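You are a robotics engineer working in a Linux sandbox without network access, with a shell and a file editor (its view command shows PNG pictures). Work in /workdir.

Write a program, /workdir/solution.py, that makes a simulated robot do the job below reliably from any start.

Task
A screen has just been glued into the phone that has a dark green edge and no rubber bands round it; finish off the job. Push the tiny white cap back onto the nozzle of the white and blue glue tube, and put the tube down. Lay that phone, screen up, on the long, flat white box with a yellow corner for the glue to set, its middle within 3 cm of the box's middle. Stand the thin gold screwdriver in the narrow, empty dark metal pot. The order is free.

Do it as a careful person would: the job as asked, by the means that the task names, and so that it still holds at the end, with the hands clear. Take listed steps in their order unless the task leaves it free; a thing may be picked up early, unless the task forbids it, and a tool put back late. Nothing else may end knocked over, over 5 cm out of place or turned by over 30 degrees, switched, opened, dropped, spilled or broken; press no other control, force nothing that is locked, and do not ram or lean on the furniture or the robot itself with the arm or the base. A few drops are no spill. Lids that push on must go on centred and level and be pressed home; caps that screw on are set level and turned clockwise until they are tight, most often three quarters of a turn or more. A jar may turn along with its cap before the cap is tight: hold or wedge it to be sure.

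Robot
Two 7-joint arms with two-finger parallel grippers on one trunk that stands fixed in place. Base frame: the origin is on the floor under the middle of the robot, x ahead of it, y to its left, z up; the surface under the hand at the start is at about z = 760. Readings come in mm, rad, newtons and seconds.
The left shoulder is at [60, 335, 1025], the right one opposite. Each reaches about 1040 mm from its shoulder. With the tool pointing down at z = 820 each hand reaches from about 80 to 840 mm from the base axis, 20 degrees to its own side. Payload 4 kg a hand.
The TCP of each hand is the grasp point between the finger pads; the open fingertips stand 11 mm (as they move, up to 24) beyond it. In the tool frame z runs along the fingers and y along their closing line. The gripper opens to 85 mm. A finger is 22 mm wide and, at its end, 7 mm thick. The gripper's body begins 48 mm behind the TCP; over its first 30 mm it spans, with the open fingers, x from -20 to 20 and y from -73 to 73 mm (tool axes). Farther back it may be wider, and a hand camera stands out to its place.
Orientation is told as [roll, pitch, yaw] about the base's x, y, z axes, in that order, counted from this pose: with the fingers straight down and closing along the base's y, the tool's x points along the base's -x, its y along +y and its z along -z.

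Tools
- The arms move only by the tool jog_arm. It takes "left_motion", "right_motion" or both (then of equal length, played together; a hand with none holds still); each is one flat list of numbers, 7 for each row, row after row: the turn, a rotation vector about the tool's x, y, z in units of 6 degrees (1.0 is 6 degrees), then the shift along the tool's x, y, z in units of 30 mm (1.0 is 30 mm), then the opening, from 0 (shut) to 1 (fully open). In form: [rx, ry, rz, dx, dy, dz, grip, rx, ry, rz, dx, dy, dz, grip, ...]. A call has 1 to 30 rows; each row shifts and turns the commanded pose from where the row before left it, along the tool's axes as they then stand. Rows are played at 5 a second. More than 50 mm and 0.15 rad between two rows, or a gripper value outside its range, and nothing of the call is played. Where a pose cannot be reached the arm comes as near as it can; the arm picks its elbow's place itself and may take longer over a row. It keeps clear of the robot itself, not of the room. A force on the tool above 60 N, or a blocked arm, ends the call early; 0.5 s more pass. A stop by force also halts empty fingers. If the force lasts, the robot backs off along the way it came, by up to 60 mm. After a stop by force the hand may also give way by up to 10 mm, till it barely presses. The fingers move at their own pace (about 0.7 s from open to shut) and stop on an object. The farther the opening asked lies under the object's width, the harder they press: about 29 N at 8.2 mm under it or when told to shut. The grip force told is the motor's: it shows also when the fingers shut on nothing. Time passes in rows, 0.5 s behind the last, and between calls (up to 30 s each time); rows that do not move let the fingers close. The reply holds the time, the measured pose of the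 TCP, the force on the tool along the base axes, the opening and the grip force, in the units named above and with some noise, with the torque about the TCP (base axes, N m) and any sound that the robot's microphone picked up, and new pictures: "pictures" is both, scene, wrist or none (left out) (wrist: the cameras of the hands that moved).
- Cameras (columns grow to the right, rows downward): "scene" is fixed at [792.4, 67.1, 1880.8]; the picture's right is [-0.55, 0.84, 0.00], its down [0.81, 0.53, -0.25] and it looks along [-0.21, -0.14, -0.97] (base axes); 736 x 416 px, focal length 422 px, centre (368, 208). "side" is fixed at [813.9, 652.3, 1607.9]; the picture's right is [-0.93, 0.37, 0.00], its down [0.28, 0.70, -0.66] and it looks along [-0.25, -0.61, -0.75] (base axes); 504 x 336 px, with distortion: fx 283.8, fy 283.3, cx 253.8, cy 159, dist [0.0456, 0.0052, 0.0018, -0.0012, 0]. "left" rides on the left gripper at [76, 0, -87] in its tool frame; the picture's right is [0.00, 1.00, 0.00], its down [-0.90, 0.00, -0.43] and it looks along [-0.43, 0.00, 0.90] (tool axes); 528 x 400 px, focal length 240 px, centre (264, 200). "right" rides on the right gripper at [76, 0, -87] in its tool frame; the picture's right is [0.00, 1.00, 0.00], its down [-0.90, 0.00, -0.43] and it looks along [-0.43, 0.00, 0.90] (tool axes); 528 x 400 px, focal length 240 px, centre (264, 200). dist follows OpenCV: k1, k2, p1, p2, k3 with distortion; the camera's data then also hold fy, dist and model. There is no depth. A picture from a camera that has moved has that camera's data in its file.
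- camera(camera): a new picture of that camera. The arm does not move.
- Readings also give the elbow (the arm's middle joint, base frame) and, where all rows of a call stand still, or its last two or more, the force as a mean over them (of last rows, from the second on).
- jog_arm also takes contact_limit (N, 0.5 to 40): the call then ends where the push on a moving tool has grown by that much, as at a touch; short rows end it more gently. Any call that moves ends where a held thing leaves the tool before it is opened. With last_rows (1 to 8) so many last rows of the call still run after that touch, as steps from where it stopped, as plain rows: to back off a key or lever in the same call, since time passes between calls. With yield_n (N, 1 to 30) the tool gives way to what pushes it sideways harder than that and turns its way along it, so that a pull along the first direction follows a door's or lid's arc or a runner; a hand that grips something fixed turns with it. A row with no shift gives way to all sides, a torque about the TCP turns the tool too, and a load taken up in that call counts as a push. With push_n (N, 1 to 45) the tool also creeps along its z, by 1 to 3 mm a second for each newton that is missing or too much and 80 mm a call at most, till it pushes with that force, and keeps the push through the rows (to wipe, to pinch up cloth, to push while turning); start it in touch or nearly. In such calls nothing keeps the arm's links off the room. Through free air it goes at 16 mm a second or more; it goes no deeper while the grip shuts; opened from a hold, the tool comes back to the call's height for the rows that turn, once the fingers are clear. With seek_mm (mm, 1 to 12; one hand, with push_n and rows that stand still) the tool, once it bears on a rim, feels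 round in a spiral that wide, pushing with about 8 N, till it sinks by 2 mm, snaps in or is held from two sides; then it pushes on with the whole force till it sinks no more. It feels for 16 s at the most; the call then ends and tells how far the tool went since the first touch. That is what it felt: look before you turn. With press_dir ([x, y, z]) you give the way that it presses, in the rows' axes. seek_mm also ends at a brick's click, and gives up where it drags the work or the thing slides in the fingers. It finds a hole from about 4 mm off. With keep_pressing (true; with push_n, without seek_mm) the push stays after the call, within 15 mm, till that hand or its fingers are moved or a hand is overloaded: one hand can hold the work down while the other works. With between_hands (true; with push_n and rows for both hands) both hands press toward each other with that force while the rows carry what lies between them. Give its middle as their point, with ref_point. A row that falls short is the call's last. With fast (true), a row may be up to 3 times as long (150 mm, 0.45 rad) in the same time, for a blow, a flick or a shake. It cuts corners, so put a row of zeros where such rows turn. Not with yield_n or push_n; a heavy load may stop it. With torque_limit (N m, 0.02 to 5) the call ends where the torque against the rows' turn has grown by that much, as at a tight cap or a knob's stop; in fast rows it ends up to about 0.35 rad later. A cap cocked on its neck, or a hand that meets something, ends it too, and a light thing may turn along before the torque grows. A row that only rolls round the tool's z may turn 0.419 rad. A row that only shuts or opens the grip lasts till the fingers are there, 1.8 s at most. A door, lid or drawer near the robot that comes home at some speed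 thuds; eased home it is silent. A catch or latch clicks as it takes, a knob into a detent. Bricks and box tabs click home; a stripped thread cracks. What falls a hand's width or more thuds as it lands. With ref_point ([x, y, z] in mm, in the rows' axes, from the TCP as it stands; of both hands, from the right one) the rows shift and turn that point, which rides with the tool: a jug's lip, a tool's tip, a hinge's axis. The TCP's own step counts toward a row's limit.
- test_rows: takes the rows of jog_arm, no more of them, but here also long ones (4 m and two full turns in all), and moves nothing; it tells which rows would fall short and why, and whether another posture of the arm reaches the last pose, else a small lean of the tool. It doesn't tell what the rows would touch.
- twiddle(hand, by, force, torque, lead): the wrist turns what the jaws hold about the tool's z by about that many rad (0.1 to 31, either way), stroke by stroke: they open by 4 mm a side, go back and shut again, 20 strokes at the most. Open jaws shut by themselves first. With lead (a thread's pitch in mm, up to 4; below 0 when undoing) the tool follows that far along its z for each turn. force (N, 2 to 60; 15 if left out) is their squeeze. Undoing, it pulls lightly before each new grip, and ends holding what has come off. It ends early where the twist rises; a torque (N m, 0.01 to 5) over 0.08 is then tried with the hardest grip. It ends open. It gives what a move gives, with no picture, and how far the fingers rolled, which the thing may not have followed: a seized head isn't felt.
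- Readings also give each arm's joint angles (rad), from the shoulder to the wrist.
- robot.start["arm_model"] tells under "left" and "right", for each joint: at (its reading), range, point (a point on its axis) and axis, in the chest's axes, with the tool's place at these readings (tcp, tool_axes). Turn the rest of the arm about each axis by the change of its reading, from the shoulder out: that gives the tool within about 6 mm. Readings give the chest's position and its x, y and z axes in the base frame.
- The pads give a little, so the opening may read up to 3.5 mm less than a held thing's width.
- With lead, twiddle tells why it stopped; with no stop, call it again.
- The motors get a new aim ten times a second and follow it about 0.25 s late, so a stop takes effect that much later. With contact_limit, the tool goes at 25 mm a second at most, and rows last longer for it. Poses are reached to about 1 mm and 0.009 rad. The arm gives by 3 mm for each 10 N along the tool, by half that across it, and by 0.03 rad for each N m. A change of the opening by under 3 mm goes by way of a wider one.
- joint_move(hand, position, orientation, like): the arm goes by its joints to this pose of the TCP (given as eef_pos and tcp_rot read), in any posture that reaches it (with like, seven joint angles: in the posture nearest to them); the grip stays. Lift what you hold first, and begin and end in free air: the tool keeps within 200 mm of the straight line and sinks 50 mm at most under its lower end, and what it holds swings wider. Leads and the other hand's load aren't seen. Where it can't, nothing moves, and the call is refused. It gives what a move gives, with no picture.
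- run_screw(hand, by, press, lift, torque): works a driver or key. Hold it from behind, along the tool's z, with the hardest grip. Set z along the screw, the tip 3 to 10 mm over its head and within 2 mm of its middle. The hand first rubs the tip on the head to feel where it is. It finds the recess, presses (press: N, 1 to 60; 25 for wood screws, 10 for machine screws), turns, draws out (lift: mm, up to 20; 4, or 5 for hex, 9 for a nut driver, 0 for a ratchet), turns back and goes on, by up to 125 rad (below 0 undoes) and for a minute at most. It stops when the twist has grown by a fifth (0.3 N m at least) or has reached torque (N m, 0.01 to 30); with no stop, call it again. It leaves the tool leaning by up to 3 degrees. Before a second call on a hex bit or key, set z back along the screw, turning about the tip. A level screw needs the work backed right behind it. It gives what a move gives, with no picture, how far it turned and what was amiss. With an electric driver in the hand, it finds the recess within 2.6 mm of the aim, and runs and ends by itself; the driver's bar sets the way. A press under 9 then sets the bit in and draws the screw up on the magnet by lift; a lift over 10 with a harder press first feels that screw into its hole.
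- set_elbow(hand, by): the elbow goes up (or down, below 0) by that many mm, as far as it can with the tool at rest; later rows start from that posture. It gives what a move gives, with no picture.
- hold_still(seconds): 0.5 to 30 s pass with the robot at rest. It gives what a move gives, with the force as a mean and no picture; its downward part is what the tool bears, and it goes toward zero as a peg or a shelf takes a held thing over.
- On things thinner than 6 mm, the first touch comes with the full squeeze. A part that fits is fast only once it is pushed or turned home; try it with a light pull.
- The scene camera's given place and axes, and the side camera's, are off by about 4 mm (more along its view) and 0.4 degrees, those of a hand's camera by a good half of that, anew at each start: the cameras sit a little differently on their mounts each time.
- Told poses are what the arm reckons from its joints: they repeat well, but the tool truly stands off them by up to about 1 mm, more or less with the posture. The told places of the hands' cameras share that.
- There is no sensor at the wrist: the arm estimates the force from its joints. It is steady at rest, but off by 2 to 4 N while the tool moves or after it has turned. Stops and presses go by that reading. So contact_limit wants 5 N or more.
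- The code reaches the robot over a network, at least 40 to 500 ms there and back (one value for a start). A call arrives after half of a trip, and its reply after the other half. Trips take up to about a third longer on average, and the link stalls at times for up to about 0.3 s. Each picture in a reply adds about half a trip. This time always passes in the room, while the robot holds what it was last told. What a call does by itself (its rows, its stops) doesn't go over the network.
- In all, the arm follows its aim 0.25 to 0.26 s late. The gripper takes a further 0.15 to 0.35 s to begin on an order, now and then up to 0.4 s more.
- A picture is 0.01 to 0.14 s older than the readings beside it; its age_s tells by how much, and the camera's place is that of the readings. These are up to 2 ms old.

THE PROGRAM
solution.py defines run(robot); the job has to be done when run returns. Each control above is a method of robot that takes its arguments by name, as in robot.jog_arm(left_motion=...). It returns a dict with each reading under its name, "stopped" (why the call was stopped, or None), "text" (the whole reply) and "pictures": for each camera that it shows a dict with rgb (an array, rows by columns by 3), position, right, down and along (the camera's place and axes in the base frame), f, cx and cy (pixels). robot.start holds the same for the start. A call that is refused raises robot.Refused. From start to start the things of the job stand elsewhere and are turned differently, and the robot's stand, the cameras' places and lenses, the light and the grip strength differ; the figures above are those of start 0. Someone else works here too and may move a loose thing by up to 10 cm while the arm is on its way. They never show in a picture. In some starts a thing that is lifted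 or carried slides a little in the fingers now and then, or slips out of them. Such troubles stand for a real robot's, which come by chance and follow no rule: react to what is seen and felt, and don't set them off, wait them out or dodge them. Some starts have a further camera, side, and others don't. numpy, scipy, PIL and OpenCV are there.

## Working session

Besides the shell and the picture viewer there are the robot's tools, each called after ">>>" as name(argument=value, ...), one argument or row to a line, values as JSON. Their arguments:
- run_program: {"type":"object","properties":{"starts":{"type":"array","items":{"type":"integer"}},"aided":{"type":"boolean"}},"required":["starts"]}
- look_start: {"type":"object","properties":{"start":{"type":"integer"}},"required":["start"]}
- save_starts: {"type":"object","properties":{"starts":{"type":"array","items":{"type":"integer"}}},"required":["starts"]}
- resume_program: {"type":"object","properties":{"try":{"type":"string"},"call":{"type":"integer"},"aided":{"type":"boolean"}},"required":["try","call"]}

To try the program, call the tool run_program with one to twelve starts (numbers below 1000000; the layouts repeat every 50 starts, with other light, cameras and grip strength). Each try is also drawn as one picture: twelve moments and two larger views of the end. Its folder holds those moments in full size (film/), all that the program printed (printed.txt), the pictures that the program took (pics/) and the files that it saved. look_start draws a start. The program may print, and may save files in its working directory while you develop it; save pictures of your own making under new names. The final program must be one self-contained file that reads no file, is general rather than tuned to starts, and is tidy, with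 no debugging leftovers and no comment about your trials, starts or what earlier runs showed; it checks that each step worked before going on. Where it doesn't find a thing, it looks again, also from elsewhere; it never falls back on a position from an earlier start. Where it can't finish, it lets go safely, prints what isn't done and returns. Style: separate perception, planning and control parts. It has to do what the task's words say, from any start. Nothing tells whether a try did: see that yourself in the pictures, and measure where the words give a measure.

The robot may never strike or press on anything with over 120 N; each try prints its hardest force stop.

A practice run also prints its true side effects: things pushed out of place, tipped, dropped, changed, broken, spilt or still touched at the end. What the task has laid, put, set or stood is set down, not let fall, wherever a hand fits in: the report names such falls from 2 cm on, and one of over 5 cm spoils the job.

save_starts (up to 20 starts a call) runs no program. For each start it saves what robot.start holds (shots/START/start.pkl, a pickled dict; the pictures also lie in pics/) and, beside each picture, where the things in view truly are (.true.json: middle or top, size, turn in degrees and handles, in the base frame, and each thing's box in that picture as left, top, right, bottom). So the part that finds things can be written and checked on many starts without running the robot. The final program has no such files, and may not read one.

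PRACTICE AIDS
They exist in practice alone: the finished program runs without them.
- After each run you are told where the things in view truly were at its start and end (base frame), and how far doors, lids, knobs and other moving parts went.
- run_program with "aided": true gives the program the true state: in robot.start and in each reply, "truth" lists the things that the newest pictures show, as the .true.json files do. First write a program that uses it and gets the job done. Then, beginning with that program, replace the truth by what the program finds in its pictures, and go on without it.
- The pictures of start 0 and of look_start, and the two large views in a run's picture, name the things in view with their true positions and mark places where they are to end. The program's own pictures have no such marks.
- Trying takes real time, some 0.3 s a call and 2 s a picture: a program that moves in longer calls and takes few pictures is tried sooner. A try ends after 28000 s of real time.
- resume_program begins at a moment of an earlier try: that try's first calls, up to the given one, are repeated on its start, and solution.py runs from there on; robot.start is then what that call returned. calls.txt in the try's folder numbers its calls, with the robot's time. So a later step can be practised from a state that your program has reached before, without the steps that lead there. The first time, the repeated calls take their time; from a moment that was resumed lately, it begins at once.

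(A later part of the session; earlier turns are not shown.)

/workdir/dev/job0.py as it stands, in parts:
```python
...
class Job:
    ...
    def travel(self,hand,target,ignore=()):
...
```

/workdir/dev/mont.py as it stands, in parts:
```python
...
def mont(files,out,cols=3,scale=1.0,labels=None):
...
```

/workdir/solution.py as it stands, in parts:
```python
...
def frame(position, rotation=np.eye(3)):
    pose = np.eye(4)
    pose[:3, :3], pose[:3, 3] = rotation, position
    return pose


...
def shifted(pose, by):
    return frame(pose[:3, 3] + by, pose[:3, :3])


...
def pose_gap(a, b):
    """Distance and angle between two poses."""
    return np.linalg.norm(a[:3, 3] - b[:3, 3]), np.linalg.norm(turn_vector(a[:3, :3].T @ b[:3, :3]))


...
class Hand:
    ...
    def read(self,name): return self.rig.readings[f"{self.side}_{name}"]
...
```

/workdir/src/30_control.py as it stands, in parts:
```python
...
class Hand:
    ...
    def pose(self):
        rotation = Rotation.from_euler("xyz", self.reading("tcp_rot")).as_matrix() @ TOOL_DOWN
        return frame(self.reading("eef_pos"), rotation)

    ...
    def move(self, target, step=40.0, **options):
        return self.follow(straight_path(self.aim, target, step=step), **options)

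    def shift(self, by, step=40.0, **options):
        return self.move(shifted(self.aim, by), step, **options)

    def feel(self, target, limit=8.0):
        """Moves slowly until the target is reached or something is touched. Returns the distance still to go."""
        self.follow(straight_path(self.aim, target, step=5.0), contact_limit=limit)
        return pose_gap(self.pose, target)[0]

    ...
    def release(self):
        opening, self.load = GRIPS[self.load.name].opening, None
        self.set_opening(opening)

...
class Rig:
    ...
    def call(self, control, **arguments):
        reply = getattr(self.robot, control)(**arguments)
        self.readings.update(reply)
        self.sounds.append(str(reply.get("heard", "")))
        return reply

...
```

```bash
cd /workdir && cat src/30_control.py dev/job0.py dev/truth.py dev/aided.sh
```

```text
# ======================================================================================================
# Control
# ======================================================================================================

class Hand:
    """One arm with its gripper. It keeps track of the commanded pose, from which the robot counts its rows."""

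    def __init__(self, rig, side):
        self.rig, self.side = rig, side
        self.aim = self.pose
        self.opening = min(self.gap, FULL_GAP)
        self.load = None

    def reading(self, name):
        return self.rig.readings[f"{self.side}_{name}"]

    @property
    def pose(self):
        rotation = Rotation.from_euler("xyz", self.reading("tcp_rot")).as_matrix() @ TOOL_DOWN
        return frame(self.reading("eef_pos"), rotation)

    @property
    def gap(self):
        return self.reading("finger_gap")

    @property
    def joints(self):
        return np.array(self.reading("joint angles"))

    @property
    def held(self):
        """The thing in the fingers, in the base frame."""
        return self.load.at(self.pose @ self.load.pose)

    @property
    def grasp(self):
        return Grasp(self.side, self.pose, self.held, 0.0)

    def rows(self, poses):
        rows = []
        for before, after in zip([self.aim] + poses, poses):
            step = np.linalg.inv(before) @ after
            rows += [*turn_vector(step[:3, :3]) / np.radians(6), *step[:3, 3] / 30, self.opening / FULL_GAP]
        return [float(value) for value in rows]

    def follow(self, poses, **options):
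        """Plays a path. Returns whether it was played to its end; raises Trouble if the load is gone."""
        for first in range(0, len(poses), 30):
            part = poses[first:first + 30]
            reply = self.rig.call("jog_arm", pictures="none", **{f"{self.side}_motion": self.rows(part)}, **options)
            distance, angle = pose_gap(self.pose, part[-1])
            arrived = not reply["stopped"] and distance < 4 and angle < 0.03
            self.aim = shifted(part[-1], (self.pose - part[-1])[:3, 3] / 2) if arrived else self.pose
            self.check_load(reply)
            if not arrived:
                return False
        return True

    def check_load(self, reply):
        if self.load and self.gap < GRIPS[self.load.name].least:
            name, self.load = self.load.name, None
            raise Trouble(f"the {name} slipped out of the {self.side} hand")

    def move(self, target, step=40.0, **options):
        return self.follow(straight_path(self.aim, target, step=step), **options)

    def shift(self, by, step=40.0, **options):
        return self.move(shifted(self.aim, by), step, **options)

    def feel(self, target, limit=8.0):
        """Moves slowly until the target is reached or something is touched. Returns the distance still to go."""
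        self.follow(straight_path(self.aim, target, step=5.0), contact_limit=limit)
        return pose_gap(self.pose, target)[0]

    def set_opening(self, gap):
        self.opening = gap
        self.follow([self.aim] * 3)

    def release(self):
        opening, self.load = GRIPS[self.load.name].opening, None
        self.set_opening(opening)

    def change_posture(self, target, joints):
        angles = Rotation.from_matrix(target[:3, :3] @ TOOL_DOWN).as_euler("xyz")
        try:
            reply = self.rig.call("joint_move", hand=self.side, position=target[:3, 3].tolist(),
                                  orientation=angles.tolist(), like=joints.tolist())
        except self.rig.robot.Refused as refusal:
            raise Trouble(f"the {self.side} arm finds no posture: {refusal}")
        self.aim = self.pose
        self.check_load(reply)


class Rig:
    """The link to the robot, with its latest readings."""

    def __init__(self, robot):
        self.robot, self.readings, self.sounds = robot, dict(robot.start), []
        chest = frame(robot.start["chest position"], np.array(robot.start["chest axes"]).T)
        self.kinematics = {side: Kinematics(robot.start["arm_model"][side], chest) for side in SIDES}
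        self.hands = {side: Hand(self, side) for side in SIDES}

    def call(self, control, **arguments):
        reply = getattr(self.robot, control)(**arguments)
        self.readings.update(reply)
        self.sounds.append(str(reply.get("heard", "")))
        return reply

    def settle(self, seconds=0.5):
        reply = self.call("hold_still", seconds=seconds)
        for hand in self.hands.values():
            hand.check_load(reply)

    def picture(self, camera):
        return self.call("camera", camera=camera)["pictures"][camera]


import os
LOG=[]
class Job:
    def __init__(self, robot):
        self.rig=Rig(robot); self.hands=self.rig.hands; self.bench=Bench(); self.planner=Planner(self.rig.kinematics,self.bench)
        self.truth={t['name']:t for t in robot.start['truth']}; self.n=0
        call=self.rig.call
        def logged(control,**a):
            r=call(control,**a)
            for t in r.get('truth',[]) or []: self.truth[t['name']]=t
            if control!='camera':
                h=[s for s in SIDES if s+'_motion' in a or a.get('hand')==s]
                extra=[l for l in r['text'].split('\n') if not l.startswith(('left_','right_','chest','time_s','left joints','right joints'))]
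                for s in h:
                    H=self.hands[s]; inh=''
                    if H.load:
                        t=[t for t in self.truth.values() if NAMES.get(t['name'])==H.load.name][0]
                        inh=(apply(np.linalg.inv(H.pose),t['centre'])-H.load.centre).round(0),t['yaw'],t['tilt']
                    print(f"  {r['time_s']:.0f} {s[0]} {H.pose[:3,3].round(1)} gap {H.gap} F {H.reading('wrist_force')} q {H.joints.round(1)}",inh,*extra)
            return r
        self.rig.call=logged
    def snap(self,c,tag):
        p=dict(self.rig.picture(c)); p['truth']=dict(self.truth); p['hands']={s:(h.pose,h.gap,h.load and (h.load.name,h.load.pose)) for s,h in self.hands.items()}
        p['rgb']=cv2.imencode('.png',p['rgb'])[1]; p['camera']=c
        pickle.dump(p,open(f'{self.n:02d}_{tag}_{c}.pkl','wb')); self.n+=1
    def update(self):
        th,cl=true_things(self.truth.values())
        for n,t in th.items():
            if not any(h.load and h.load.name==n for h in self.hands.values()) and n not in self.gone: 
                if n in self.bench.things and np.linalg.norm(t.centre-self.bench.things[n].centre)>5: print('MOVED',n,self.bench.things[n].centre,t.centre)
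                self.bench.things[n]=t
        self.bench.clutter=cl
    def travel(self,hand,target,ignore=()):
        load=hand.load.points() if hand.load else None
        path=self.planner.route(hand.side,hand.aim,hand.joints,target,hand.gap if hand.load else max(hand.gap,hand.opening),load,ignore)
        if path is None: raise Trouble('no route')
        if not hand.follow(path):
            print('SHORT',pose_gap(hand.pose,target))
            high=self.planner.within_reach(hand.side,shifted(target,Z*100))
            hand.shift(Z*80); hand.change_posture(high,self.rig.kinematics[hand.side].solve(high)[0][0])
            if not hand.move(target): raise Trouble('short')
    def park(self,hand):
        if not hand.load: hand.opening=85
        self.travel(hand,frame([440,OUTWARD[hand.side]*430,1000],leaning(0,0.2)))
    def survey(self):
        self.snap('scene','survey')
        for s,h in self.hands.items():
            for y,lean in ((130,25.5),(265,42),(400,25.5)):
                Rr=leaning(0,np.radians(lean)); cam=np.array([self.bench.near_edge+25,OUTWARD[s]*y,BENCH_Z+345])
                h.opening=85; self.travel(h,frame(cam-Rr@[76,0,-87],Rr)); self.snap(s,'survey')
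            self.park(h)
        self.update()
    def pick(self,name,plan):
        for _ in range(4):
            thing=self.bench.things[name]; g=plan(thing)
            if g is None: raise Trouble('no grasp '+name)
            print('PICK',name,g.side,np.degrees(np.arccos(-g.tool[2,2])).round())
            h=self.hands[g.side]; h.opening=GRIPS[name].opening
            self.travel(h,shifted(g.tool,Z*HOVER)); self.snap(g.side,'hover'+name); self.update()
            if np.linalg.norm(self.bench.things[name].centre-thing.centre)<3: break
        h.move(shifted(g.tool,Z*22),25); self.snap(g.side,'low'+name); self.update()
        left=h.feel(g.tool); print('left',left)
        h.set_opening(0)
        h.load=thing.at(np.linalg.inv(h.pose)@thing.pose); del self.bench.things[name]
        h.check_load(None); self.snap(g.side,'shut'+name)
        h.shift(Z*35,12); self.snap(g.side,'held'+name)
        return h
    def put(self,h,pose,ignore=(),look=None):
        name=h.load.name; tool=h.grasp.tool_for(pose)
        self.travel(h,shifted(tool,Z*28),ignore); self.snap(h.side,'over'+name)
        print('left',h.feel(shifted(tool,-Z*1.5),7))
        h.release(); self.bench.things[name]=Thing(name,pose,SIZES[name]); h.shift(Z*HOVER,20); self.snap(h.side,'put'+name); self.update()
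    def cap(self):
        P=self.planner; L,R=self.hands['left'],self.hands['right']
        first=lambda f:(lambda t:(f(t)+[None])[0])
        self.pick('tube',first(P.tube_grasps)); home=true_things([t for t in self.home])[0]['tube'].pose
        tube,cap=P.meeting(L.grasp,P.cap_grasps(self.bench.things['cap'])[0])
        self.travel(L,L.grasp.tool_for(tube)); self.snap('left','present')
        self.pick('cap',first(P.cap_grasps))
        tube,cap=P.meeting(L.grasp,R.grasp); n=tube[:3,0]
        if pose_gap(L.held.pose,tube)[0]>5: self.travel(L,L.grasp.tool_for(tube))
        seat=R.grasp.tool_for(cap)
        self.travel(R,shifted(seat,n*60)); self.snap('right','far')
        R.move(shifted(seat,n*35)); self.snap('right','mid'); self.snap('left','mid')
        R.move(shifted(seat,n*18)); self.snap('right','near'); self.snap('left','near')
        self.rig.sounds.clear(); l0=L.pose
        R.feel(shifted(seat,-n*30),17); self.rig.settle(); print('SOUND',self.rig.sounds,(L.pose-l0)[:3,3]@n)
        R.feel(shifted(seat,n*9),30); print('PULL',(L.pose-l0)[:3,3]@n,(R.pose-seat)[:3,3]@n)
        R.move(seat,5); R.release(); self.gone.add('cap'); R.shift(n*45,15); self.snap('right','capped'); self.snap('left','capped')
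        self.park(R); self.put(L,home); self.park(L)
    def nudge(self,name,suits):
        p=self.planner.push(self.bench.things[name],suits)
        if p is None: raise Trouble('no push')
        h=self.hands[p.side]; h.opening=0; print('PUSH',name,p.way,p.outcome.centre,np.degrees(p.outcome.yaw))
        self.travel(h,shifted(p.start,Z*HOVER)); self.snap(p.side,'prepush'); h.move(shifted(p.start,Z*20)); h.feel(p.start); h.feel(shifted(p.start,p.way),20)
        h.shift(-unit(p.way)*4); h.shift(Z*HOVER); self.snap(p.side,'pushed'); self.update(); t=self.bench.things[name]; print('PUSHED',t.centre,np.degrees(t.yaw)); self.park(h)
    def driver(self):
        P=self.planner
        if not P.driver_grasp(self.bench.things['driver']):
            g,goal=P.relocation(self.bench.things['driver'],P.driver_grasp)
            h=self.pick('driver',lambda t:P.relocation(t,P.driver_grasp)[0]); self.put(h,goal.pose); self.park(h)
        h=self.pick('driver',P.driver_grasp)
        for _ in range(3):
            pot=self.bench.things['pot']; tool=h.grasp.tool_for(P.into_pot(h.grasp)[1])
            self.travel(h,shifted(tool,Z*95)); self.snap(h.side,'overpot'); self.update()
            if np.linalg.norm(self.bench.things['pot'].centre-pot.centre)<3: break
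        h.move(shifted(tool,Z*75),10);self.snap(h.side,'rimpot')
        print('left',h.feel(shifted(tool,-Z*4),6)); self.snap(h.side,'inpot'); h.release(); self.gone.add('driver')
        self.bench.things['driver']=Thing('driver',frame([*pot.centre[:2],813]),(50,50,106))
        h.shift(-h.aim[:3,2]*35+Z*25,12); self.snap(h.side,'stood'); h.shift(Z*40); self.park(h)
    def phone(self):
        P=self.planner
        for _ in range(4):
            if P.phone_grasp(self.bench.things['phone']): break
            self.nudge('phone',P.phone_grasp)
        h=self.pick('phone',P.phone_grasp); self.update()
        self.put(h,P.onto_box(h.grasp)[1],['box']); self.park(h)
def run(robot):
    j=Job(robot); j.gone=set(); j.bench.near_edge=round((j.truth['glue tube']['centre'][0]-650)/50)*50+527
    j.survey(); j.home=list(j.truth.values())
    for f in (j.cap,j.driver,j.phone):
        try: f()
        except Trouble as t:
            print('TROUBLE',t)
            for h in j.hands.values():
                h.load=None; h.set_opening(85); h.shift(Z*60); j.park(h)
            j.snap('scene','trouble'); j.update()
    j.survey()
import json,glob,pickle
NAMES={'glue tube':'tube','glue cap':'cap','pentalobe screwdriver':'driver','green phone':'phone','screen box':'box','steel pot':'pot'}
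def true_things(lst):
    out={};clutter=[]
    for t in lst:
        n=NAMES.get(t['name']); c=np.array(t['centre']); y=np.radians(t.get('yaw',0))
        if n=='tube': th=Thing.lying(n,c,y-np.pi/2); th.pose[2,3]=c[2]
        elif n=='cap':
            th=Thing.standing(n,c) if t['tilt']<45 else Thing.lying(n,c,y+np.pi/2); th.pose[2,3]=c[2]
        elif n=='driver':
            th=Thing.lying(n,c,y+np.pi); th.pose[2,3]=c[2]
        elif n: th=Thing.lying(n,c,y); th.pose[2,3]=c[2]
        else:
            if t['name']=='watch display': clutter.append(Thing('clutter',frame([*c[:2],772]),(40,46,24)))
            continue
        out[n]=th
    return out,clutter
def start_truth(s):
    th={}
    for f in glob.glob(f'/workdir/shots/{s}/pics/*.true.json'):
        for t in json.load(open(f))['things']: th[t['name']]=t
    c=np.array(th['glue tube']['centre']); o=np.round((c-[650,-61,768])/50)*50
    th.setdefault('glue cap',dict(name='glue cap',centre=list(o+[630,-150,769]),yaw=-90,tilt=0))
    th.setdefault('watch display',dict(name='watch display',centre=list(o+[620,-280,764]),yaw=-90,tilt=0))
    return list(th.values()),o
cat src/00_base.py src/05_things.py src/18_bench.py src/20_kin.py src/22_plan.py src/30_control.py dev/truth.py dev/job0.py > solution.py
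```

```bash
cd /workdir && ls runs/008_start2 runs/008_start2/* | head -150; cat runs/008_start2/printed.txt | cut -c1-220 | head -150; cat dev/mont.py dev/crop.py dev/t2.py
```

```text
runs/008_start2/00_survey_scene.pkl
runs/008_start2/01_survey_left.pkl
runs/008_start2/02_survey_left.pkl
runs/008_start2/03_survey_left.pkl
runs/008_start2/04_survey_right.pkl
runs/008_start2/05_survey_right.pkl
runs/008_start2/06_survey_right.pkl
runs/008_start2/07_hovertube_left.pkl
runs/008_start2/08_lowtube_left.pkl
runs/008_start2/09_shuttube_left.pkl
runs/008_start2/10_heldtube_left.pkl
runs/008_start2/11_present_left.pkl
runs/008_start2/12_hovercap_right.pkl
runs/008_start2/13_lowcap_right.pkl
runs/008_start2/14_shutcap_right.pkl
runs/008_start2/15_heldcap_right.pkl
runs/008_start2/16_far_right.pkl
runs/008_start2/17_mid_right.pkl
runs/008_start2/18_mid_left.pkl
runs/008_start2/19_near_right.pkl
runs/008_start2/20_near_left.pkl
runs/008_start2/21_capped_right.pkl
runs/008_start2/22_capped_left.pkl
runs/008_start2/23_overtube_left.pkl
runs/008_start2/24_puttube_left.pkl
runs/008_start2/25_hoverdriver_right.pkl
runs/008_start2/26_lowdriver_right.pkl
runs/008_start2/27_shutdriver_right.pkl
runs/008_start2/28_helddriver_right.pkl
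runs/008_start2/29_overpot_right.pkl
runs/008_start2/30_rimpot_right.pkl
runs/008_start2/31_inpot_right.pkl
runs/008_start2/32_stood_right.pkl
runs/008_start2/33_prepush_left.pkl
runs/008_start2/34_pushed_left.pkl
runs/008_start2/35_hoverphone_left.pkl
runs/008_start2/36_lowphone_left.pkl
runs/008_start2/37_shutphone_left.pkl
runs/008_start2/38_heldphone_left.pkl
runs/008_start2/39_overphone_left.pkl
runs/008_start2/40_putphone_left.pkl
runs/008_start2/41_survey_scene.pkl
runs/008_start2/42_survey_left.pkl
runs/008_start2/43_survey_left.pkl
runs/008_start2/44_survey_left.pkl
runs/008_start2/45_survey_right.pkl
runs/008_start2/46_survey_right.pkl
runs/008_start2/47_survey_right.pkl
runs/008_start2/calls.txt
runs/008_start2/film.png
runs/008_start2/printed.txt
runs/008_start2/solution.py

runs/008_start2:
00_survey_scene.pkl
01_survey_left.pkl
02_survey_left.pkl
03_survey_left.pkl
04_survey_right.pkl
05_survey_right.pkl
06_survey_right.pkl
07_hovertube_left.pkl
08_lowtube_left.pkl
09_shuttube_left.pkl
10_heldtube_left.pkl
11_present_left.pkl
12_hovercap_right.pkl
13_lowcap_right.pkl
14_shutcap_right.pkl
15_heldcap_right.pkl
16_far_right.pkl
17_mid_right.pkl
18_mid_left.pkl
19_near_right.pkl
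20_near_left.pkl
21_capped_right.pkl
22_capped_left.pkl
23_overtube_left.pkl
24_puttube_left.pkl
25_hoverdriver_right.pkl
26_lowdriver_right.pkl
27_shutdriver_right.pkl
28_helddriver_right.pkl
29_overpot_right.pkl
30_rimpot_right.pkl
31_inpot_right.pkl
32_stood_right.pkl
33_prepush_left.pkl
34_pushed_left.pkl
35_hoverphone_left.pkl
36_lowphone_left.pkl
37_shutphone_left.pkl
38_heldphone_left.pkl
39_overphone_left.pkl
40_putphone_left.pkl
41_survey_scene.pkl
42_survey_left.pkl
43_survey_left.pkl
44_survey_left.pkl
45_survey_right.pkl
46_survey_right.pkl
47_survey_right.pkl
calls.txt
film
film.png
pics
printed.txt
solution.py

runs/008_start2/film:
00_0s.png
01_13s.png
02_27s.png
03_50s.png
04_66s.png
05_86s.png
06_97s.png
07_118s.png
08_141s.png
09_168s.png
10_191s.png
11_212s.png

runs/008_start2/pics:
000_left.json
000_left.png
000_right.json
000_right.png
000_scene.json
000_scene.png
000_side.json
000_side.png
001_scene.json
001_scene.png
004_left.json
004_left.png
006_left.json
006_left.png
008_left.json
008_left.png
013_right.json
013_right.png
015_right.json
015_right.png
017_right.json
017_right.png
025_left.json
025_left.png
027_left.json
027_left.png
  6 l [621.  129.6 993.2] gap 85.3 F [0.3, 3.4, 2.2] q [ 0.5  0.5  0.1  1.5  0.2  0.7 -0.5] 
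  9 l [653.  265.1 989.2] gap 85.3 F [-0.8, 0.8, 2.1] q [ 0.3  0.4  0.2  1.9  0.3  0.2 -0.4] 
  11 l [620.9 400.3 993.9] gap 85.3 F [0.8, -0.8, 0.5] q [-0.3  0.4 -0.2  1.7  0.   0.6  0.1] 
  14 l [439.4 429.8 999.9] gap 85.3 F [-0.2, 0.6, 0.5] q [-0.5  0.1 -0.2  1.9 -0.   0.9  0.3] 
  20 r [ 620.7 -129.7  994.5] gap 85.3 F [5.9, -2.0, 0.9] q [ 0.4  0.5 -0.1  1.5  0.3  0.8 -0.6] 
  22 r [ 653.1 -265.9  989.7] gap 85.3 F [4.7, -0.5, 2.7] q [ 0.2  0.4  0.1  1.9  0.5  0.2 -0.6] 
  24 r [ 620.7 -399.1  993.6] gap 85.3 F [4.7, -1.0, 1.8] q [-0.5  0.4 -0.4  1.7  0.2  0.7  0. ] 
  27 r [ 440.1 -430.1  999.6] gap 85.3 F [5.2, -2.4, 2.0] q [-0.7  0.1 -0.4  1.9  0.   0.9  0.3] 
PICK tube left 30.0
  31 l [ 734.7 -112.5  851.6] gap 56.3 F [-2.1, 0.2, 2.9] q [ 0.7  1.1 -0.   0.7  0.4  0.9 -0.9] 
SHORT (np.float64(4.76635761354088), np.float64(0.0062338945168699))
  32 l [ 734.  -110.9  928.5] gap 56.3 F [-0.3, 2.6, 2.4] q [ 0.7  1.1 -0.   0.6  0.4  1.1 -0.8] 
  34 l [ 732.9 -111.2  947. ] gap 56.3 F [-1.7, 1.2, 1.0] q [ 0.7  1.1  0.   0.6  0.4  1.1 -0.8] 
  35 l [ 732.9 -111.1  847.7] gap 56.3 F [2.0, 0.7, 2.1] q [ 0.7  1.1  0.   0.7  0.4  0.9 -0.9] 
  37 l [ 732.6 -111.   809.6] gap 56.3 F [2.2, 2.6, 1.7] q [ 0.7  1.2  0.1  0.8  0.4  0.8 -0.9] 
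  39 l [ 733.5 -111.   787.4] gap 56.3 F [0.3, 0.7, 0.0] q [ 0.7  1.2  0.1  0.8  0.4  0.8 -0.9] 
left 0.4740464086188122
  41 l [ 733.5 -111.1  787.8] gap 34.5 F [-0.2, 0.5, -0.5] q [ 0.7  1.2  0.1  0.8  0.4  0.8 -0.9] 
  43 l [ 733.3 -111.1  823. ] gap 34.5 F [-2.1, -1.1, -2.9] q [ 0.7  1.1  0.1  0.8  0.4  0.9 -0.9] (array([ 1., -0., -1.]), -90.0, 84)
  50 l [686.9  88.4 843.8] gap 34.5 F [-2.4, -1.0, -1.7] q [ 0.4  1.1  0.1  0.7 -0.   1.4 -1.9] (array([0., 0., 0.]), -3.0, 60)
PICK cap right 0.0
  54 r [ 731.3 -199.5  851.6] gap 34.5 F [3.7, -1.4, 3.8] q [ 0.1  1.1 -0.3  0.7  0.3  1.4 -0.3] 
  55 r [ 729.  -200.2  808.2] gap 34.5 F [4.1, -0.9, 3.1] q [ 0.1  1.1 -0.3  0.7  0.3  1.3 -0.3] 
  57 r [ 729.7 -199.6  787.4] gap 34.5 F [-0.3, 0.7, 0.5] q [ 0.1  1.2 -0.3  0.7  0.3  1.3 -0.3] 
left 1.0065597203326286
  59 r [ 729.7 -199.6  787.4] gap 10.4 F [0.0, 0.8, 0.3] q [ 0.1  1.2 -0.3  0.7  0.3  1.3 -0.3] 
  61 r [ 730.2 -200.   822.7] gap 10.4 F [0.6, 1.8, -1.8] q [ 0.1  1.1 -0.3  0.7  0.3  1.3 -0.3] (array([-1., -0.,  0.]), -90.0, 0)
  66 r [686.7 -26.3 889.1] gap 10.4 F [0.5, -1.2, -1.3] q [-0.4  1.4 -1.3  1.1  0.3  0.9  1.1] (array([-0., -0.,  0.]), -8.0, 60)
  68 r [687.3  -3.9 876.2] gap 10.4 F [0.1, 0.2, -1.8] q [-0.3  1.5 -1.3  1.1  0.3  0.9  1.1] (array([-0., -1., -0.]), -8.0, 60)
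  69 r [686.4  10.6 867.3] gap 10.4 F [-0.1, 1.5, -2.3] q [-0.3  1.5 -1.3  1.1  0.3  0.8  1.1] (array([-1., -1., -0.]), -8.0, 60)
  73 r [689.5  41.  850.7] gap 10.4 F [2.6, -2.2, 0.4] q [-0.3  1.5 -1.3  1.   0.4  0.8  1.1] (array([-1.,  0.,  0.]), -8.0, 60) heard: snap stopped in row 12 (right hand): the force on the tool changed by as much as was
SOUND ['snap', ''] -14.877945491468385
  76 r [687.   18.4 863.6] gap 10.4 F [-0.7, 0.4, 0.5] q [-0.3  1.5 -1.3  1.1  0.3  0.8  1.1] (array([-1., -0., -0.]), -8.0, 60) heard: pop
PULL -14.95115057222525 9.266402759588166
  78 r [686.7  25.7 857.3] gap 10.4 F [-3.1, -0.1, 0.8] q [-0.3  1.5 -1.3  1.1  0.3  0.8  1.1] (array([-0., -0.,  0.]), -7.0, 60)
  79 r [686.8  25.6 858.5] gap 34.5 F [-3.4, 0.3, 0.4] q [-0.3  1.5 -1.3  1.1  0.3  0.8  1.1] 
  81 r [686.8 -13.5 881. ] gap 34.5 F [-3.1, -1.1, -2.0] q [-0.4  1.5 -1.3  1.1  0.3  0.9  1.1] 
  86 r [ 441.  -430.1 1001.2] gap 85.3 F [-2.0, -1.3, 2.3] q [-1.   0.2 -0.8  1.9  0.1  0.9  0.1] 
  90 l [737.  -95.7 803.5] gap 33.9 F [-2.0, -1.8, -0.6] q [ 0.7  1.2  0.1  0.8  0.4  0.8 -0.9] (array([0., 1., 1.]), -91.0, 84)
SHORT (np.float64(20.017492350442005), np.float64(0.0256922948022634))
  91 l [738.  -95.6 884.1] gap 33.9 F [-1.6, -1.6, -0.9] q [ 0.7  1.1  0.1  0.7  0.3  1.  -0.8] (array([-0.,  0.,  1.]), -91.0, 84)
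  92 l [ 733.5 -110.4  916. ] gap 33.1 F [-2.7, -0.4, -2.2] q [ 0.7  1.1  0.   0.6  0.4  1.1 -0.8] (array([-1.,  1.,  2.]), -93.0, 84)
  94 l [ 733.7 -112.1  815.4] gap 33.1 F [-3.8, -0.8, 0.0] q [ 0.7  1.2  0.1  0.8  0.4  0.8 -0.9] (array([-1.,  1.,  1.]), -93.0, 84)
  97 l [ 733.9 -112.5  790.3] gap 33.1 F [0.8, 1.5, 4.4] q [ 0.7  1.2  0.1  0.8  0.4  0.8 -0.9] (array([-0.,  1.,  2.]), -93.0, 86)
left 4.256759330758378
  99 l [ 733.8 -112.5  790.3] gap 56.0 F [1.5, 0.4, -0.2] q [ 0.7  1.2  0.1  0.8  0.4  0.8 -0.9] 
  101 l [ 733.4 -112.   846.2] gap 56.0 F [1.3, -0.8, -1.7] q [ 0.7  1.1  0.   0.7  0.4  0.9 -0.9] 
  106 l [ 441.3  430.6 1000. ] gap 85.3 F [3.2, -1.4, -2.0] q [-0.4  0.1 -0.1  1.9 -0.1  0.9  0.3] 
PICK driver right 30.0
  111 r [697.2 -21.  846.1] gap 28.1 F [-4.6, -0.7, -0.9] q [-0.1  1.2 -1.1  0.9  0.6  1.1  1. ] 
  112 r [697.8 -21.5 808.5] gap 28.1 F [-2.6, -2.8, 1.6] q [-0.1  1.3 -1.   1.   0.6  1.   1. ] 
  114 r [697.2 -21.9 786.5] gap 28.1 F [1.3, 0.9, 0.5] q [-0.1  1.3 -1.   1.   0.6  1.   1. ] 
left 0.9760778676083531
  116 r [697.2 -21.9 786.6] gap 7.2 F [1.5, 0.8, 0.9] q [-0.1  1.3 -1.   1.   0.6  1.   1. ] 
  118 r [697.4 -21.2 822.3] gap 7.2 F [2.0, 2.8, -1.8] q [-0.1  1.3 -1.1  0.9  0.6  1.   1. ] (array([ 0., -0., -0.]), -93.0, 0)
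  123 r [ 798.9 -329.8  949.6] gap 7.2 F [-0.4, 4.3, 0.1] q [ 0.2  1.1 -0.4  0.9  1.5  1.4  1.2] (array([-1., -1.,  1.]), 117.0, 93)
  125 r [ 798.8 -329.5  928.8] gap 7.2 F [-0.1, 3.6, -1.7] q [ 0.2  1.1 -0.4  1.   1.5  1.4  1.2] (array([-1., -1.,  2.]), 116.0, 93)
  130 r [ 798.4 -328.8  854.7] gap 7.2 F [-1.3, -2.5, 2.0] q [ 0.2  1.2 -0.3  1.   1.5  1.3  1. ] (array([-1., -1.,  1.]), 111.0, 93) stopped in row 18 (right hand): the force on the tool changed by as much as was asked;
left 4.8129458854059
  132 r [ 797.5 -329.3  854.8] gap 28.4 F [-1.5, -1.9, 1.4] q [ 0.2  1.2 -0.3  1.   1.5  1.3  1. ] 
  135 r [ 782.8 -302.7  897.2] gap 28.4 F [-3.0, -0.4, 0.4] q [ 0.3  1.1 -0.4  1.   1.4  1.4  1.1] 
  136 r [ 782.4 -302.4  936.2] gap 28.4 F [-0.8, 0.6, -1.2] q [ 0.3  1.1 -0.4  1.   1.4  1.4  1.2] 
  141 r [ 440.5 -431.5 1001.8] gap 85.3 F [-0.1, -0.6, 2.6] q [-0.9  0.2 -0.6  1.9  0.1  0.9  0.2] 
PUSH phone [-5.20000000e+01 -1.15463195e-14 -0.00000000e+00] [815.70119735 154.85331439 764.        ] -74.72482792901451
  146 l [890.8 215.4 852.8] gap 0.0 F [2.3, -0.3, 0.1] q [ 0.2  1.1  0.   0.7  0.1  0.8 -0.2] 
SHORT (np.float64(5.49229998509233), np.float64(0.011604911434818437))
  147 l [890.5 216.  928.1] gap 0.0 F [1.7, 0.9, -2.0] q [ 0.2  1.1  0.   0.6  0.1  1.  -0.2] 
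  149 l [890.1 218.3 947.6] gap 0.0 F [2.0, -0.8, -0.2] q [ 0.2  1.1  0.   0.5  0.1  1.  -0.2] 
  150 l [889.8 218.  848.8] gap 0.0 F [2.6, -0.2, -0.4] q [ 0.2  1.1  0.   0.7  0.1  0.8 -0.2] 
  152 l [890.  218.4 808.3] gap 0.0 F [3.2, -0.6, 0.0] q [ 0.2  1.2  0.   0.7  0.1  0.7 -0.2] 
  154 l [890.  218.4 788. ] gap 0.0 F [-1.8, -0.5, -0.2] q [ 0.2  1.2  0.   0.8  0.1  0.7 -0.2] 
  157 l [838.  218.6 789.3] gap 0.0 F [1.0, 0.6, -0.9] q [ 0.2  1.1  0.1  1.1  0.1  0.5 -0.2] 
  158 l [842.  218.1 788.8] gap 0.0 F [0.0, 2.2, -1.9] q [ 0.2  1.1  0.1  1.1  0.1  0.5 -0.2] 
  159 l [841.5 218.3 848.9] gap 0.0 F [-0.5, 0.5, 0.5] q [ 0.2  1.   0.   1.   0.1  0.6 -0.2] 
MOVED phone [840. 163. 764.] [815. 156. 764.]
PUSHED [815. 156. 764.] -75.0
  163 l [440.9 432.1 998.9] gap 85.3 F [2.4, 0.6, -1.6] q [-0.4  0.1 -0.1  1.9 -0.1  0.9  0.3] 
PICK phone left 45.0
  168 l [814.4 157.8 840.4] gap 85.3 F [-0.9, -0.1, -1.2] q [-0.2  1.3 -0.7  0.6 -0.1  1.1  1.4] 
  170 l [813.6 157.7 801.5] gap 85.3 F [-1.7, 0.9, -2.1] q [-0.2  1.4 -0.7  0.6 -0.1  1.1  1.5] 
  172 l [813.5 158.8 778.7] gap 85.3 F [0.0, -1.6, 0.9] q [-0.2  1.4 -0.7  0.6 -0.1  1.   1.5] 
left 1.070264466172578
  174 l [813.6 158.9 779.2] gap 73.9 F [1.0, -0.9, 0.8] q [-0.2  1.4 -0.7  0.6 -0.1  1.   1.5] 
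  176 l [813.5 158.8 814.4] gap 73.9 F [0.0, 0.5, -1.7] q [-0.2  1.4 -0.7  0.6 -0.1  1.1  1.5] (array([0., 1., 1.]), -75.0, 0)
  181 l [805.4 433.9 824.4] gap 73.9 F [0.0, -1.1, 0.1] q [ 0.   0.9  0.1  1.5 -0.9 -0.1  0.6] (array([0., 1., 1.]), 18.0, 0)
  183 l [805.5 433.7 797.6] gap 73.9 F [-0.5, -0.3, 3.0] q [-0.1  1.   0.   1.5 -0.9 -0.2  0.7] (array([0., 0., 1.]), 18.0, 0)
left 2.3285423438872996
  186 l [805.4 433.6 797.6] gap 85.3 F [-0.3, 0.5, 0.6] q [-0.   1.   0.   1.5 -0.9 -0.2  0.7] 
  188 l [805.3 434.  855.5] gap 85.3 F [0.4, -0.7, 0.0] q [ 0.1  0.9  0.3  1.5 -0.9  0.   0.7] 
  191 l [440.3 432.2 998.8] gap 85.3 F [2.1, 1.5, -0.7] q [ 0.3  0.1  0.7  1.9 -0.2  0.9  0.5] 
  194 l [619.3 130.  993.2] gap 85.3 F [0.0, 0.6, -0.7] q [ 0.9  0.5  0.7  1.6 -0.2  0.8 -0.2] 
  197 l [653.9 265.4 990. ] gap 85.3 F [-0.9, -1.5, -0.3] q [ 0.5  0.4  0.4  1.9 -0.3  0.2  0.2] 
  199 l [621.3 400.5 992.7] gap 85.3 F [0.3, -0.1, -1.3] q [ 0.1  0.4  0.4  1.7 -0.4  0.7  0.5] 
  202 l [439.8 430.7 999.9] gap 85.3 F [2.7, 0.8, -0.4] q [ 0.1  0.1  0.4  1.9 -0.2  0.9  0.4] 
  205 r [ 621.1 -129.4  993.9] gap 85.3 F [-1.8, -0.7, 1.7] q [ 0.1  0.5 -0.5  1.5  0.6  0.9 -0.8] 
  207 r [ 654.3 -265.4  989.7] gap 85.3 F [3.1, -2.9, 1.9] q [-0.   0.4 -0.3  1.9  0.9  0.3 -1. ] 
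  210 r [ 621.  -399.9  993.6] gap 85.3 F [1.3, -0.9, -0.1] q [-0.7  0.5 -0.8  1.6  0.5  0.7 -0.2] 
  212 r [ 440.6 -430.4 1000.7] gap 85.3 F [-0.2, -0.7, 1.8] q [-1.1  0.2 -1.   1.9  0.2  0.9  0.1] 
import sys,cv2,numpy as np
def mont(files,out,cols=3,scale=1.0,labels=None):
    ims=[cv2.imread(f) if isinstance(f,str) else f for f in files]
    ims=[cv2.resize(i,None,fx=scale,fy=scale,interpolation=cv2.INTER_CUBIC if scale>1 else cv2.INTER_AREA) for i in ims]
    h=max(i.shape[0] for i in ims);w=max(i.shape[1] for i in ims)
    rows=(len(ims)+cols-1)//cols
    M=np.zeros((rows*h,cols*w,3),np.uint8)
    for k,i in enumerate(ims):
        r,c=divmod(k,cols);M[r*h:r*h+i.shape[0],c*w:c*w+i.shape[1]]=i
        if labels: cv2.putText(M,str(labels[k]),(c*w+4,r*h+16),0,0.55,(0,255,255),1,cv2.LINE_AA)
    cv2.imwrite(out,M)
if __name__=='__main__':
    mont(sys.argv[4:],sys.argv[1],int(sys.argv[2]),float(sys.argv[3]),[f.split('/')[-1][:-4] if 'shots' not in f else f.split('/')[1] for f in sys.argv[4:]])
import sys,cv2,numpy as np
sys.path.insert(0,'dev')
from mont import mont
def crop(f,x,y,r,S=480):
    im=cv2.imread(f) if isinstance(f,str) else f
    M=np.array([[S/(2*r),0,S/2-x*S/(2*r)],[0,S/(2*r),S/2-y*S/(2*r)]])
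    return cv2.warpAffine(im,M,(S,S),flags=cv2.INTER_CUBIC)
import time,sys
for f in ['src/00_base.py','src/05_things.py','src/18_bench.py','src/20_kin.py','src/22_plan.py','dev/truth.py']: exec(open(f).read())
def desc(g): return None if g is None else f"{g.side[0]}{np.degrees(np.arcsin(-g.tool[2,0]))*-1:.0f}/{g.cost:.1f}"
for s in range(35):
    st=pickle.load(open(f'shots/{s}/start.pkl','rb')); chest=frame(st['chest position'],np.array(st['chest axes']).T)
    lst,o=start_truth(s); th,cl=true_things(lst); t0=time.time()
    P=Planner({h:Kinematics(st['arm_model'][h],chest) for h in SIDES},Bench(th,cl,527+o[0]))
    out=[s,'tube',desc((P.tube_grasps(th['tube'])+[None])[0]),'cap',desc((P.cap_grasps(th['cap'])+[None])[0])]
    g=P.driver_grasp(th['driver']); out+=['drv',desc(g)]
    if g is None:
        r=P.relocation(th['driver'],P.driver_grasp)
        if r: out+=['reloc',desc(r[0]),r[1].centre[:2].round(),round(np.degrees(r[1].yaw))]
        else:
            p=P.push(th['driver'],P.middle_grasps); out+=['PUSH',p and (p.side,p.way.round())]
    del th['driver']
    g=P.phone_grasp(th['phone']); out+=['ph',desc(g)]
    if g is None:
        p=P.push(th['phone'],P.phone_grasp); out+=['PUSH',p and (p.side[0],p.way[0].round().item(),p.outcome.centre[:2].round(),round(np.degrees(p.outcome.yaw)))]
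        if p: g=P.phone_grasp(p.outcome); out+=[desc(g)]
    if g: out+=['off',round(np.degrees(wrap(th['phone'].at(P.onto_box(g)[1]).yaw-th['box'].yaw,np.pi)))]
    print(*out,f'{time.time()-t0:.0f}s',flush=True)
```

```bash
cd /workdir && cat > dev/pk.py <<'E'
import sys,pickle,cv2,numpy as np
sys.path.insert(0,'/workdir/dev')
from mont import mont
def load(f):
    p=pickle.load(open(f,'rb')); p['rgb']=cv2.imdecode(p['rgb'],1); return p
if __name__=='__main__':
    fs=sys.argv[4:]
    mont([load(f)['rgb'][:,:,::-1].copy() for f in fs],sys.argv[1],int(sys.argv[2]),float(sys.argv[3]),[f.split('/')[-2].split('start')[-1]+' '+f.split('/')[-1][:-4] for f in fs])
E
python3 dev/pk.py dev/m1.png 3 1 runs/008_start2/0[1-9]*.pkl; python3 dev/pk.py dev/m2.png 4 0.9 runs/008_start2/1[0-9]*.pkl runs/008_start2/2[0-1]*.pkl
```

```text
(no output)
```

View /workdir/dev/m1.png

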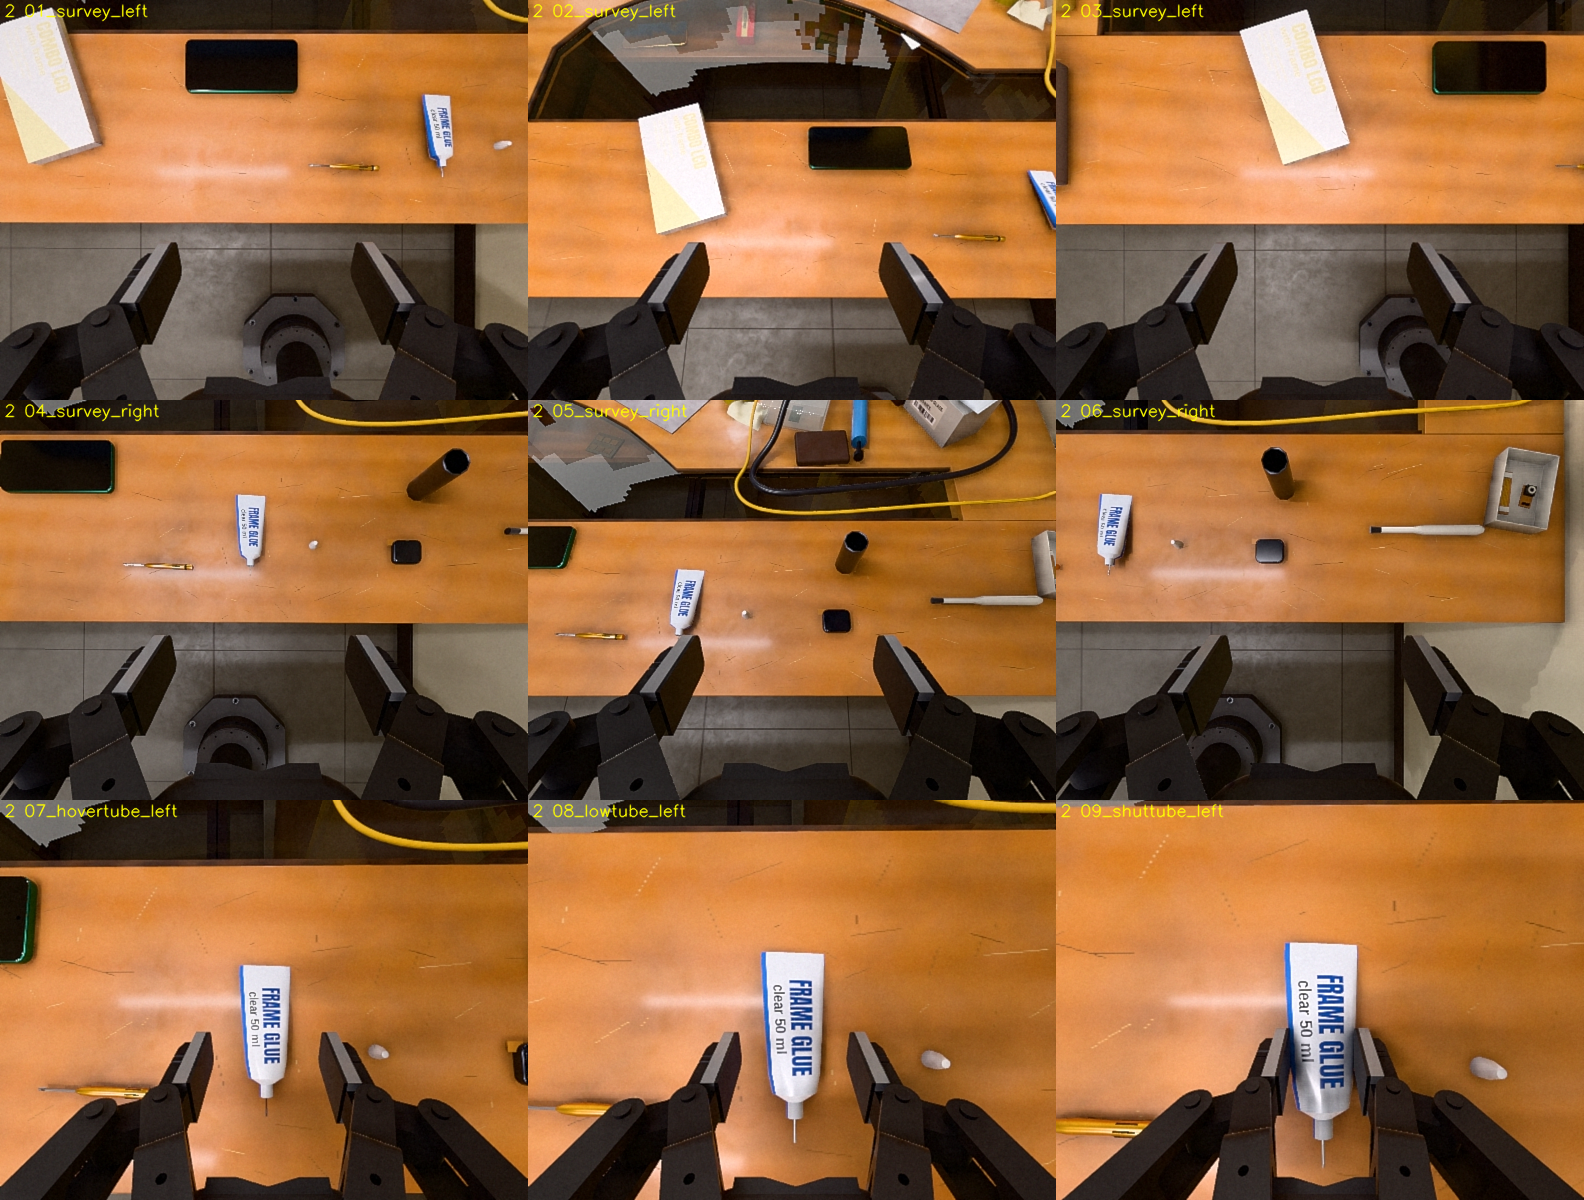

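View /workdir/dev/m2.png

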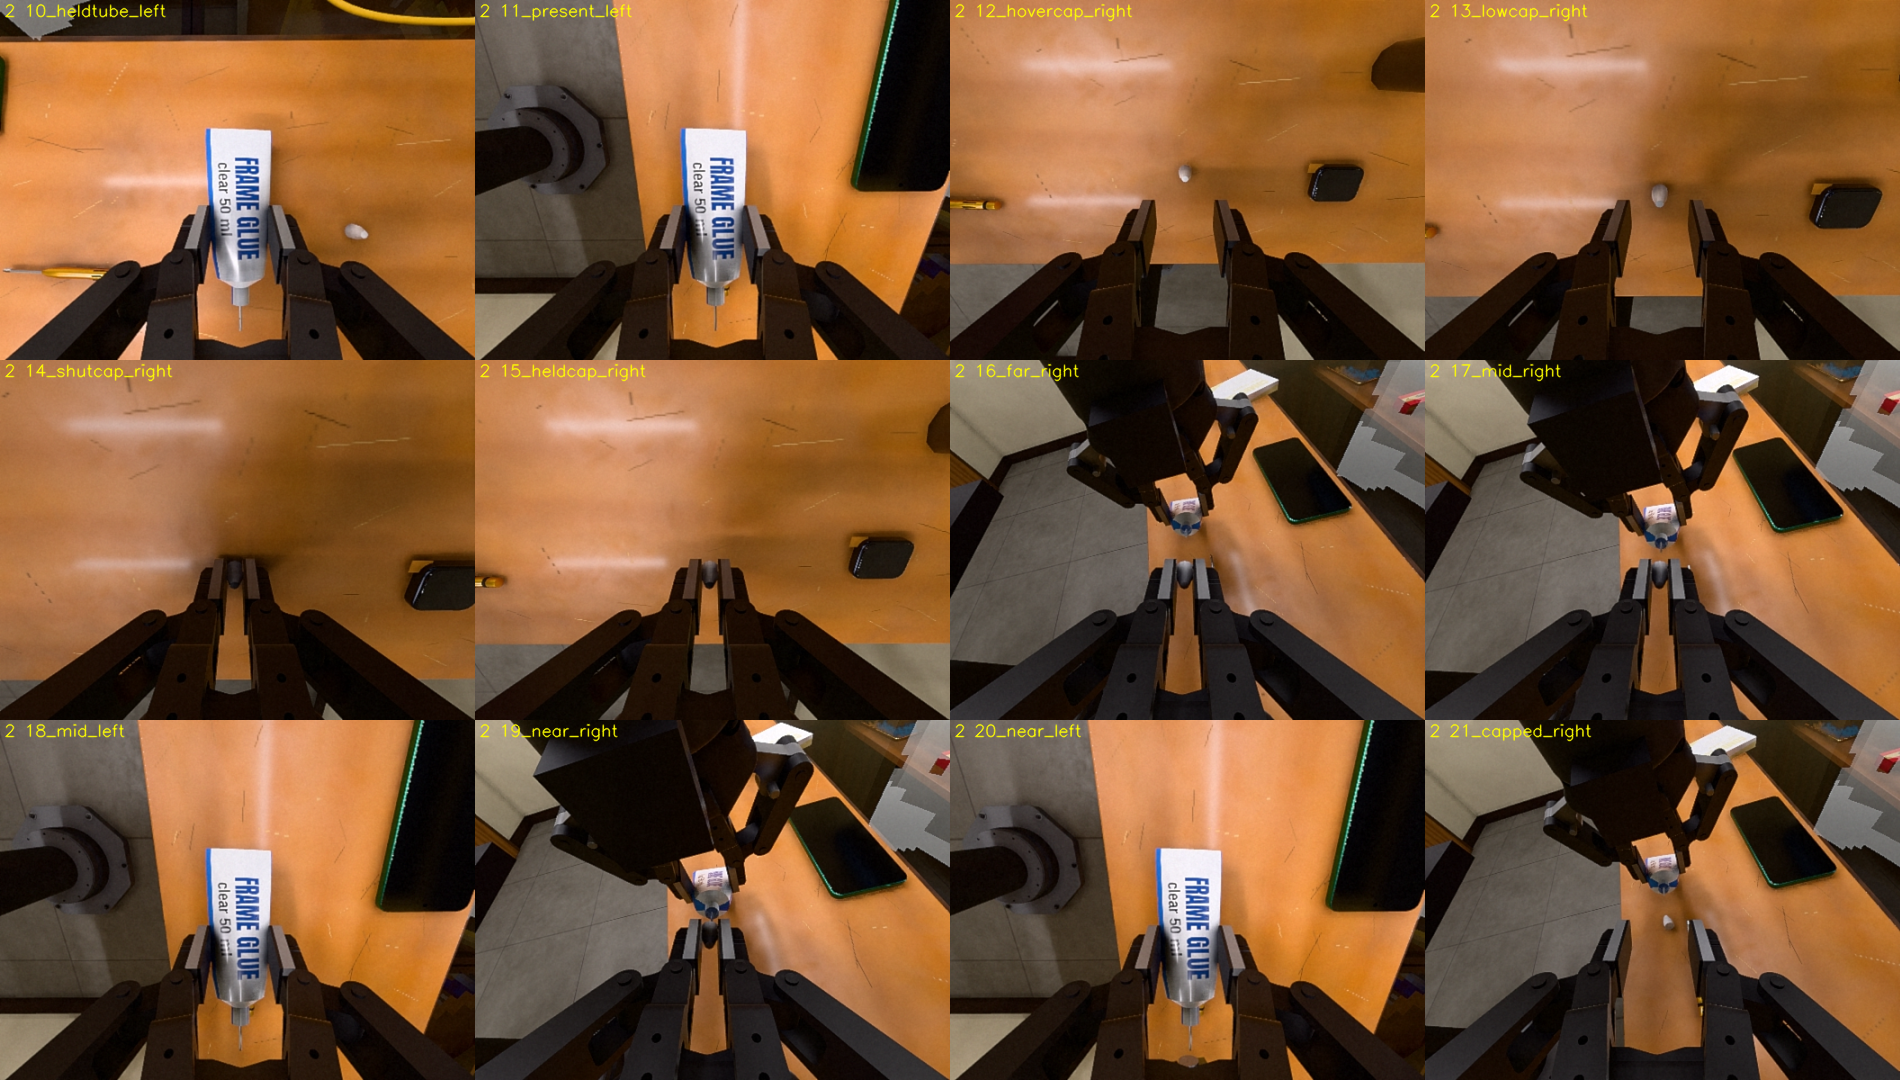

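```bash
cd /workdir && python3 - <<'E'
import re
s=open('src/30_control.py').read()
s=s.replace('''            distance, angle = pose_gap(self.pose, part[-1])
            arrived = not reply["stopped"] and distance < 4 and angle < 0.03
            self.aim = shifted(part[-1], (self.pose - part[-1])[:3, 3] / 2) if arrived else self.pose
            self.check_load(reply)
            if not arrived:
                return False
        return True

    def check_load(self, reply):
''','''            if not reply["stopped"] and not self.is_at(part[-1], 2.0):
                self.rig.call("hold_still", seconds=0.5)
            arrived = not reply["stopped"] and self.is_at(part[-1], 5.0)
            self.aim = part[-1] if arrived else self.pose
            self.check_load()
            if not arrived:
                return False
        return True

    def is_at(self, pose, within):
        distance, angle = pose_gap(self.pose, pose)
        return distance < within and angle < within / 100

    def check_load(self):
''')
s=s.replace('''            reply = self.rig.call("joint_move"''','''            self.rig.call("joint_move"''').replace('''                                  orientation=angles''','''                          orientation=angles''')
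s=s.replace("self.check_load(reply)","self.check_load()").replace("hand.check_load(reply)","hand.check_load()").replace('''        reply = self.call("hold_still", seconds=seconds)''','''        self.call("hold_still", seconds=seconds)''')
s=s.replace('''        self.sounds.append(str(reply.get("heard", "")))
''','''        self.sounds.append(str(reply.get("heard", "")))
        if reply.get("stopped"):
            for hand in self.hands.values():
                hand.aim = hand.pose
''')
open('src/30_control.py','w').write(s)
s=open('dev/job0.py').read()
s=s.replace("h.check_load(None)","h.check_load()")
s=s.replace('''        R.feel(shifted(seat,n*9),30); print('PULL',(L.pose-l0)[:3,3]@n,(R.pose-seat)[:3,3]@n)
        R.move(seat,5); R.release()''','''        l1=L.pose; r1=R.pose; R.shift(n*4); print('PULL',(L.pose-l1)[:3,3]@n,(R.pose-r1)[:3,3]@n); R.shift(-n*4)
        R.release()''')
s=s.replace('''print(f"  {r['time_s']:.0f} {s[0]} {H.pose[:3,3].round(1)} gap''','''print(f"  {r['time_s']:.0f} {s[0]} {control[:4]} {H.pose[:3,3].round(1)} gap''')
s=s.replace('''            self.travel(h,frame(cam''','''            self.travel(h,frame(cam''')
s=s.replace('''        self.rig.call=logged''','''        self.rig.call=logged
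        for h in self.hands.values():
            def wrapf(h=h,f=h.follow):
                def g(poses,**o):
                    ok=f(poses,**o); d=(h.pose-poses[-1])[:3,3]
                    if np.linalg.norm(d)>1.5 and not o: print('    OFF',d.round(1),round(pose_gap(h.pose,poses[-1])[1],3))
                    return ok
                return g
            h.follow=wrapf()''')
open('dev/job0.py','w').write(s)
E
sh dev/aided.sh; python3 -c "import ast;ast.parse(open('solution.py').read())"
```

```text
(no output)
```

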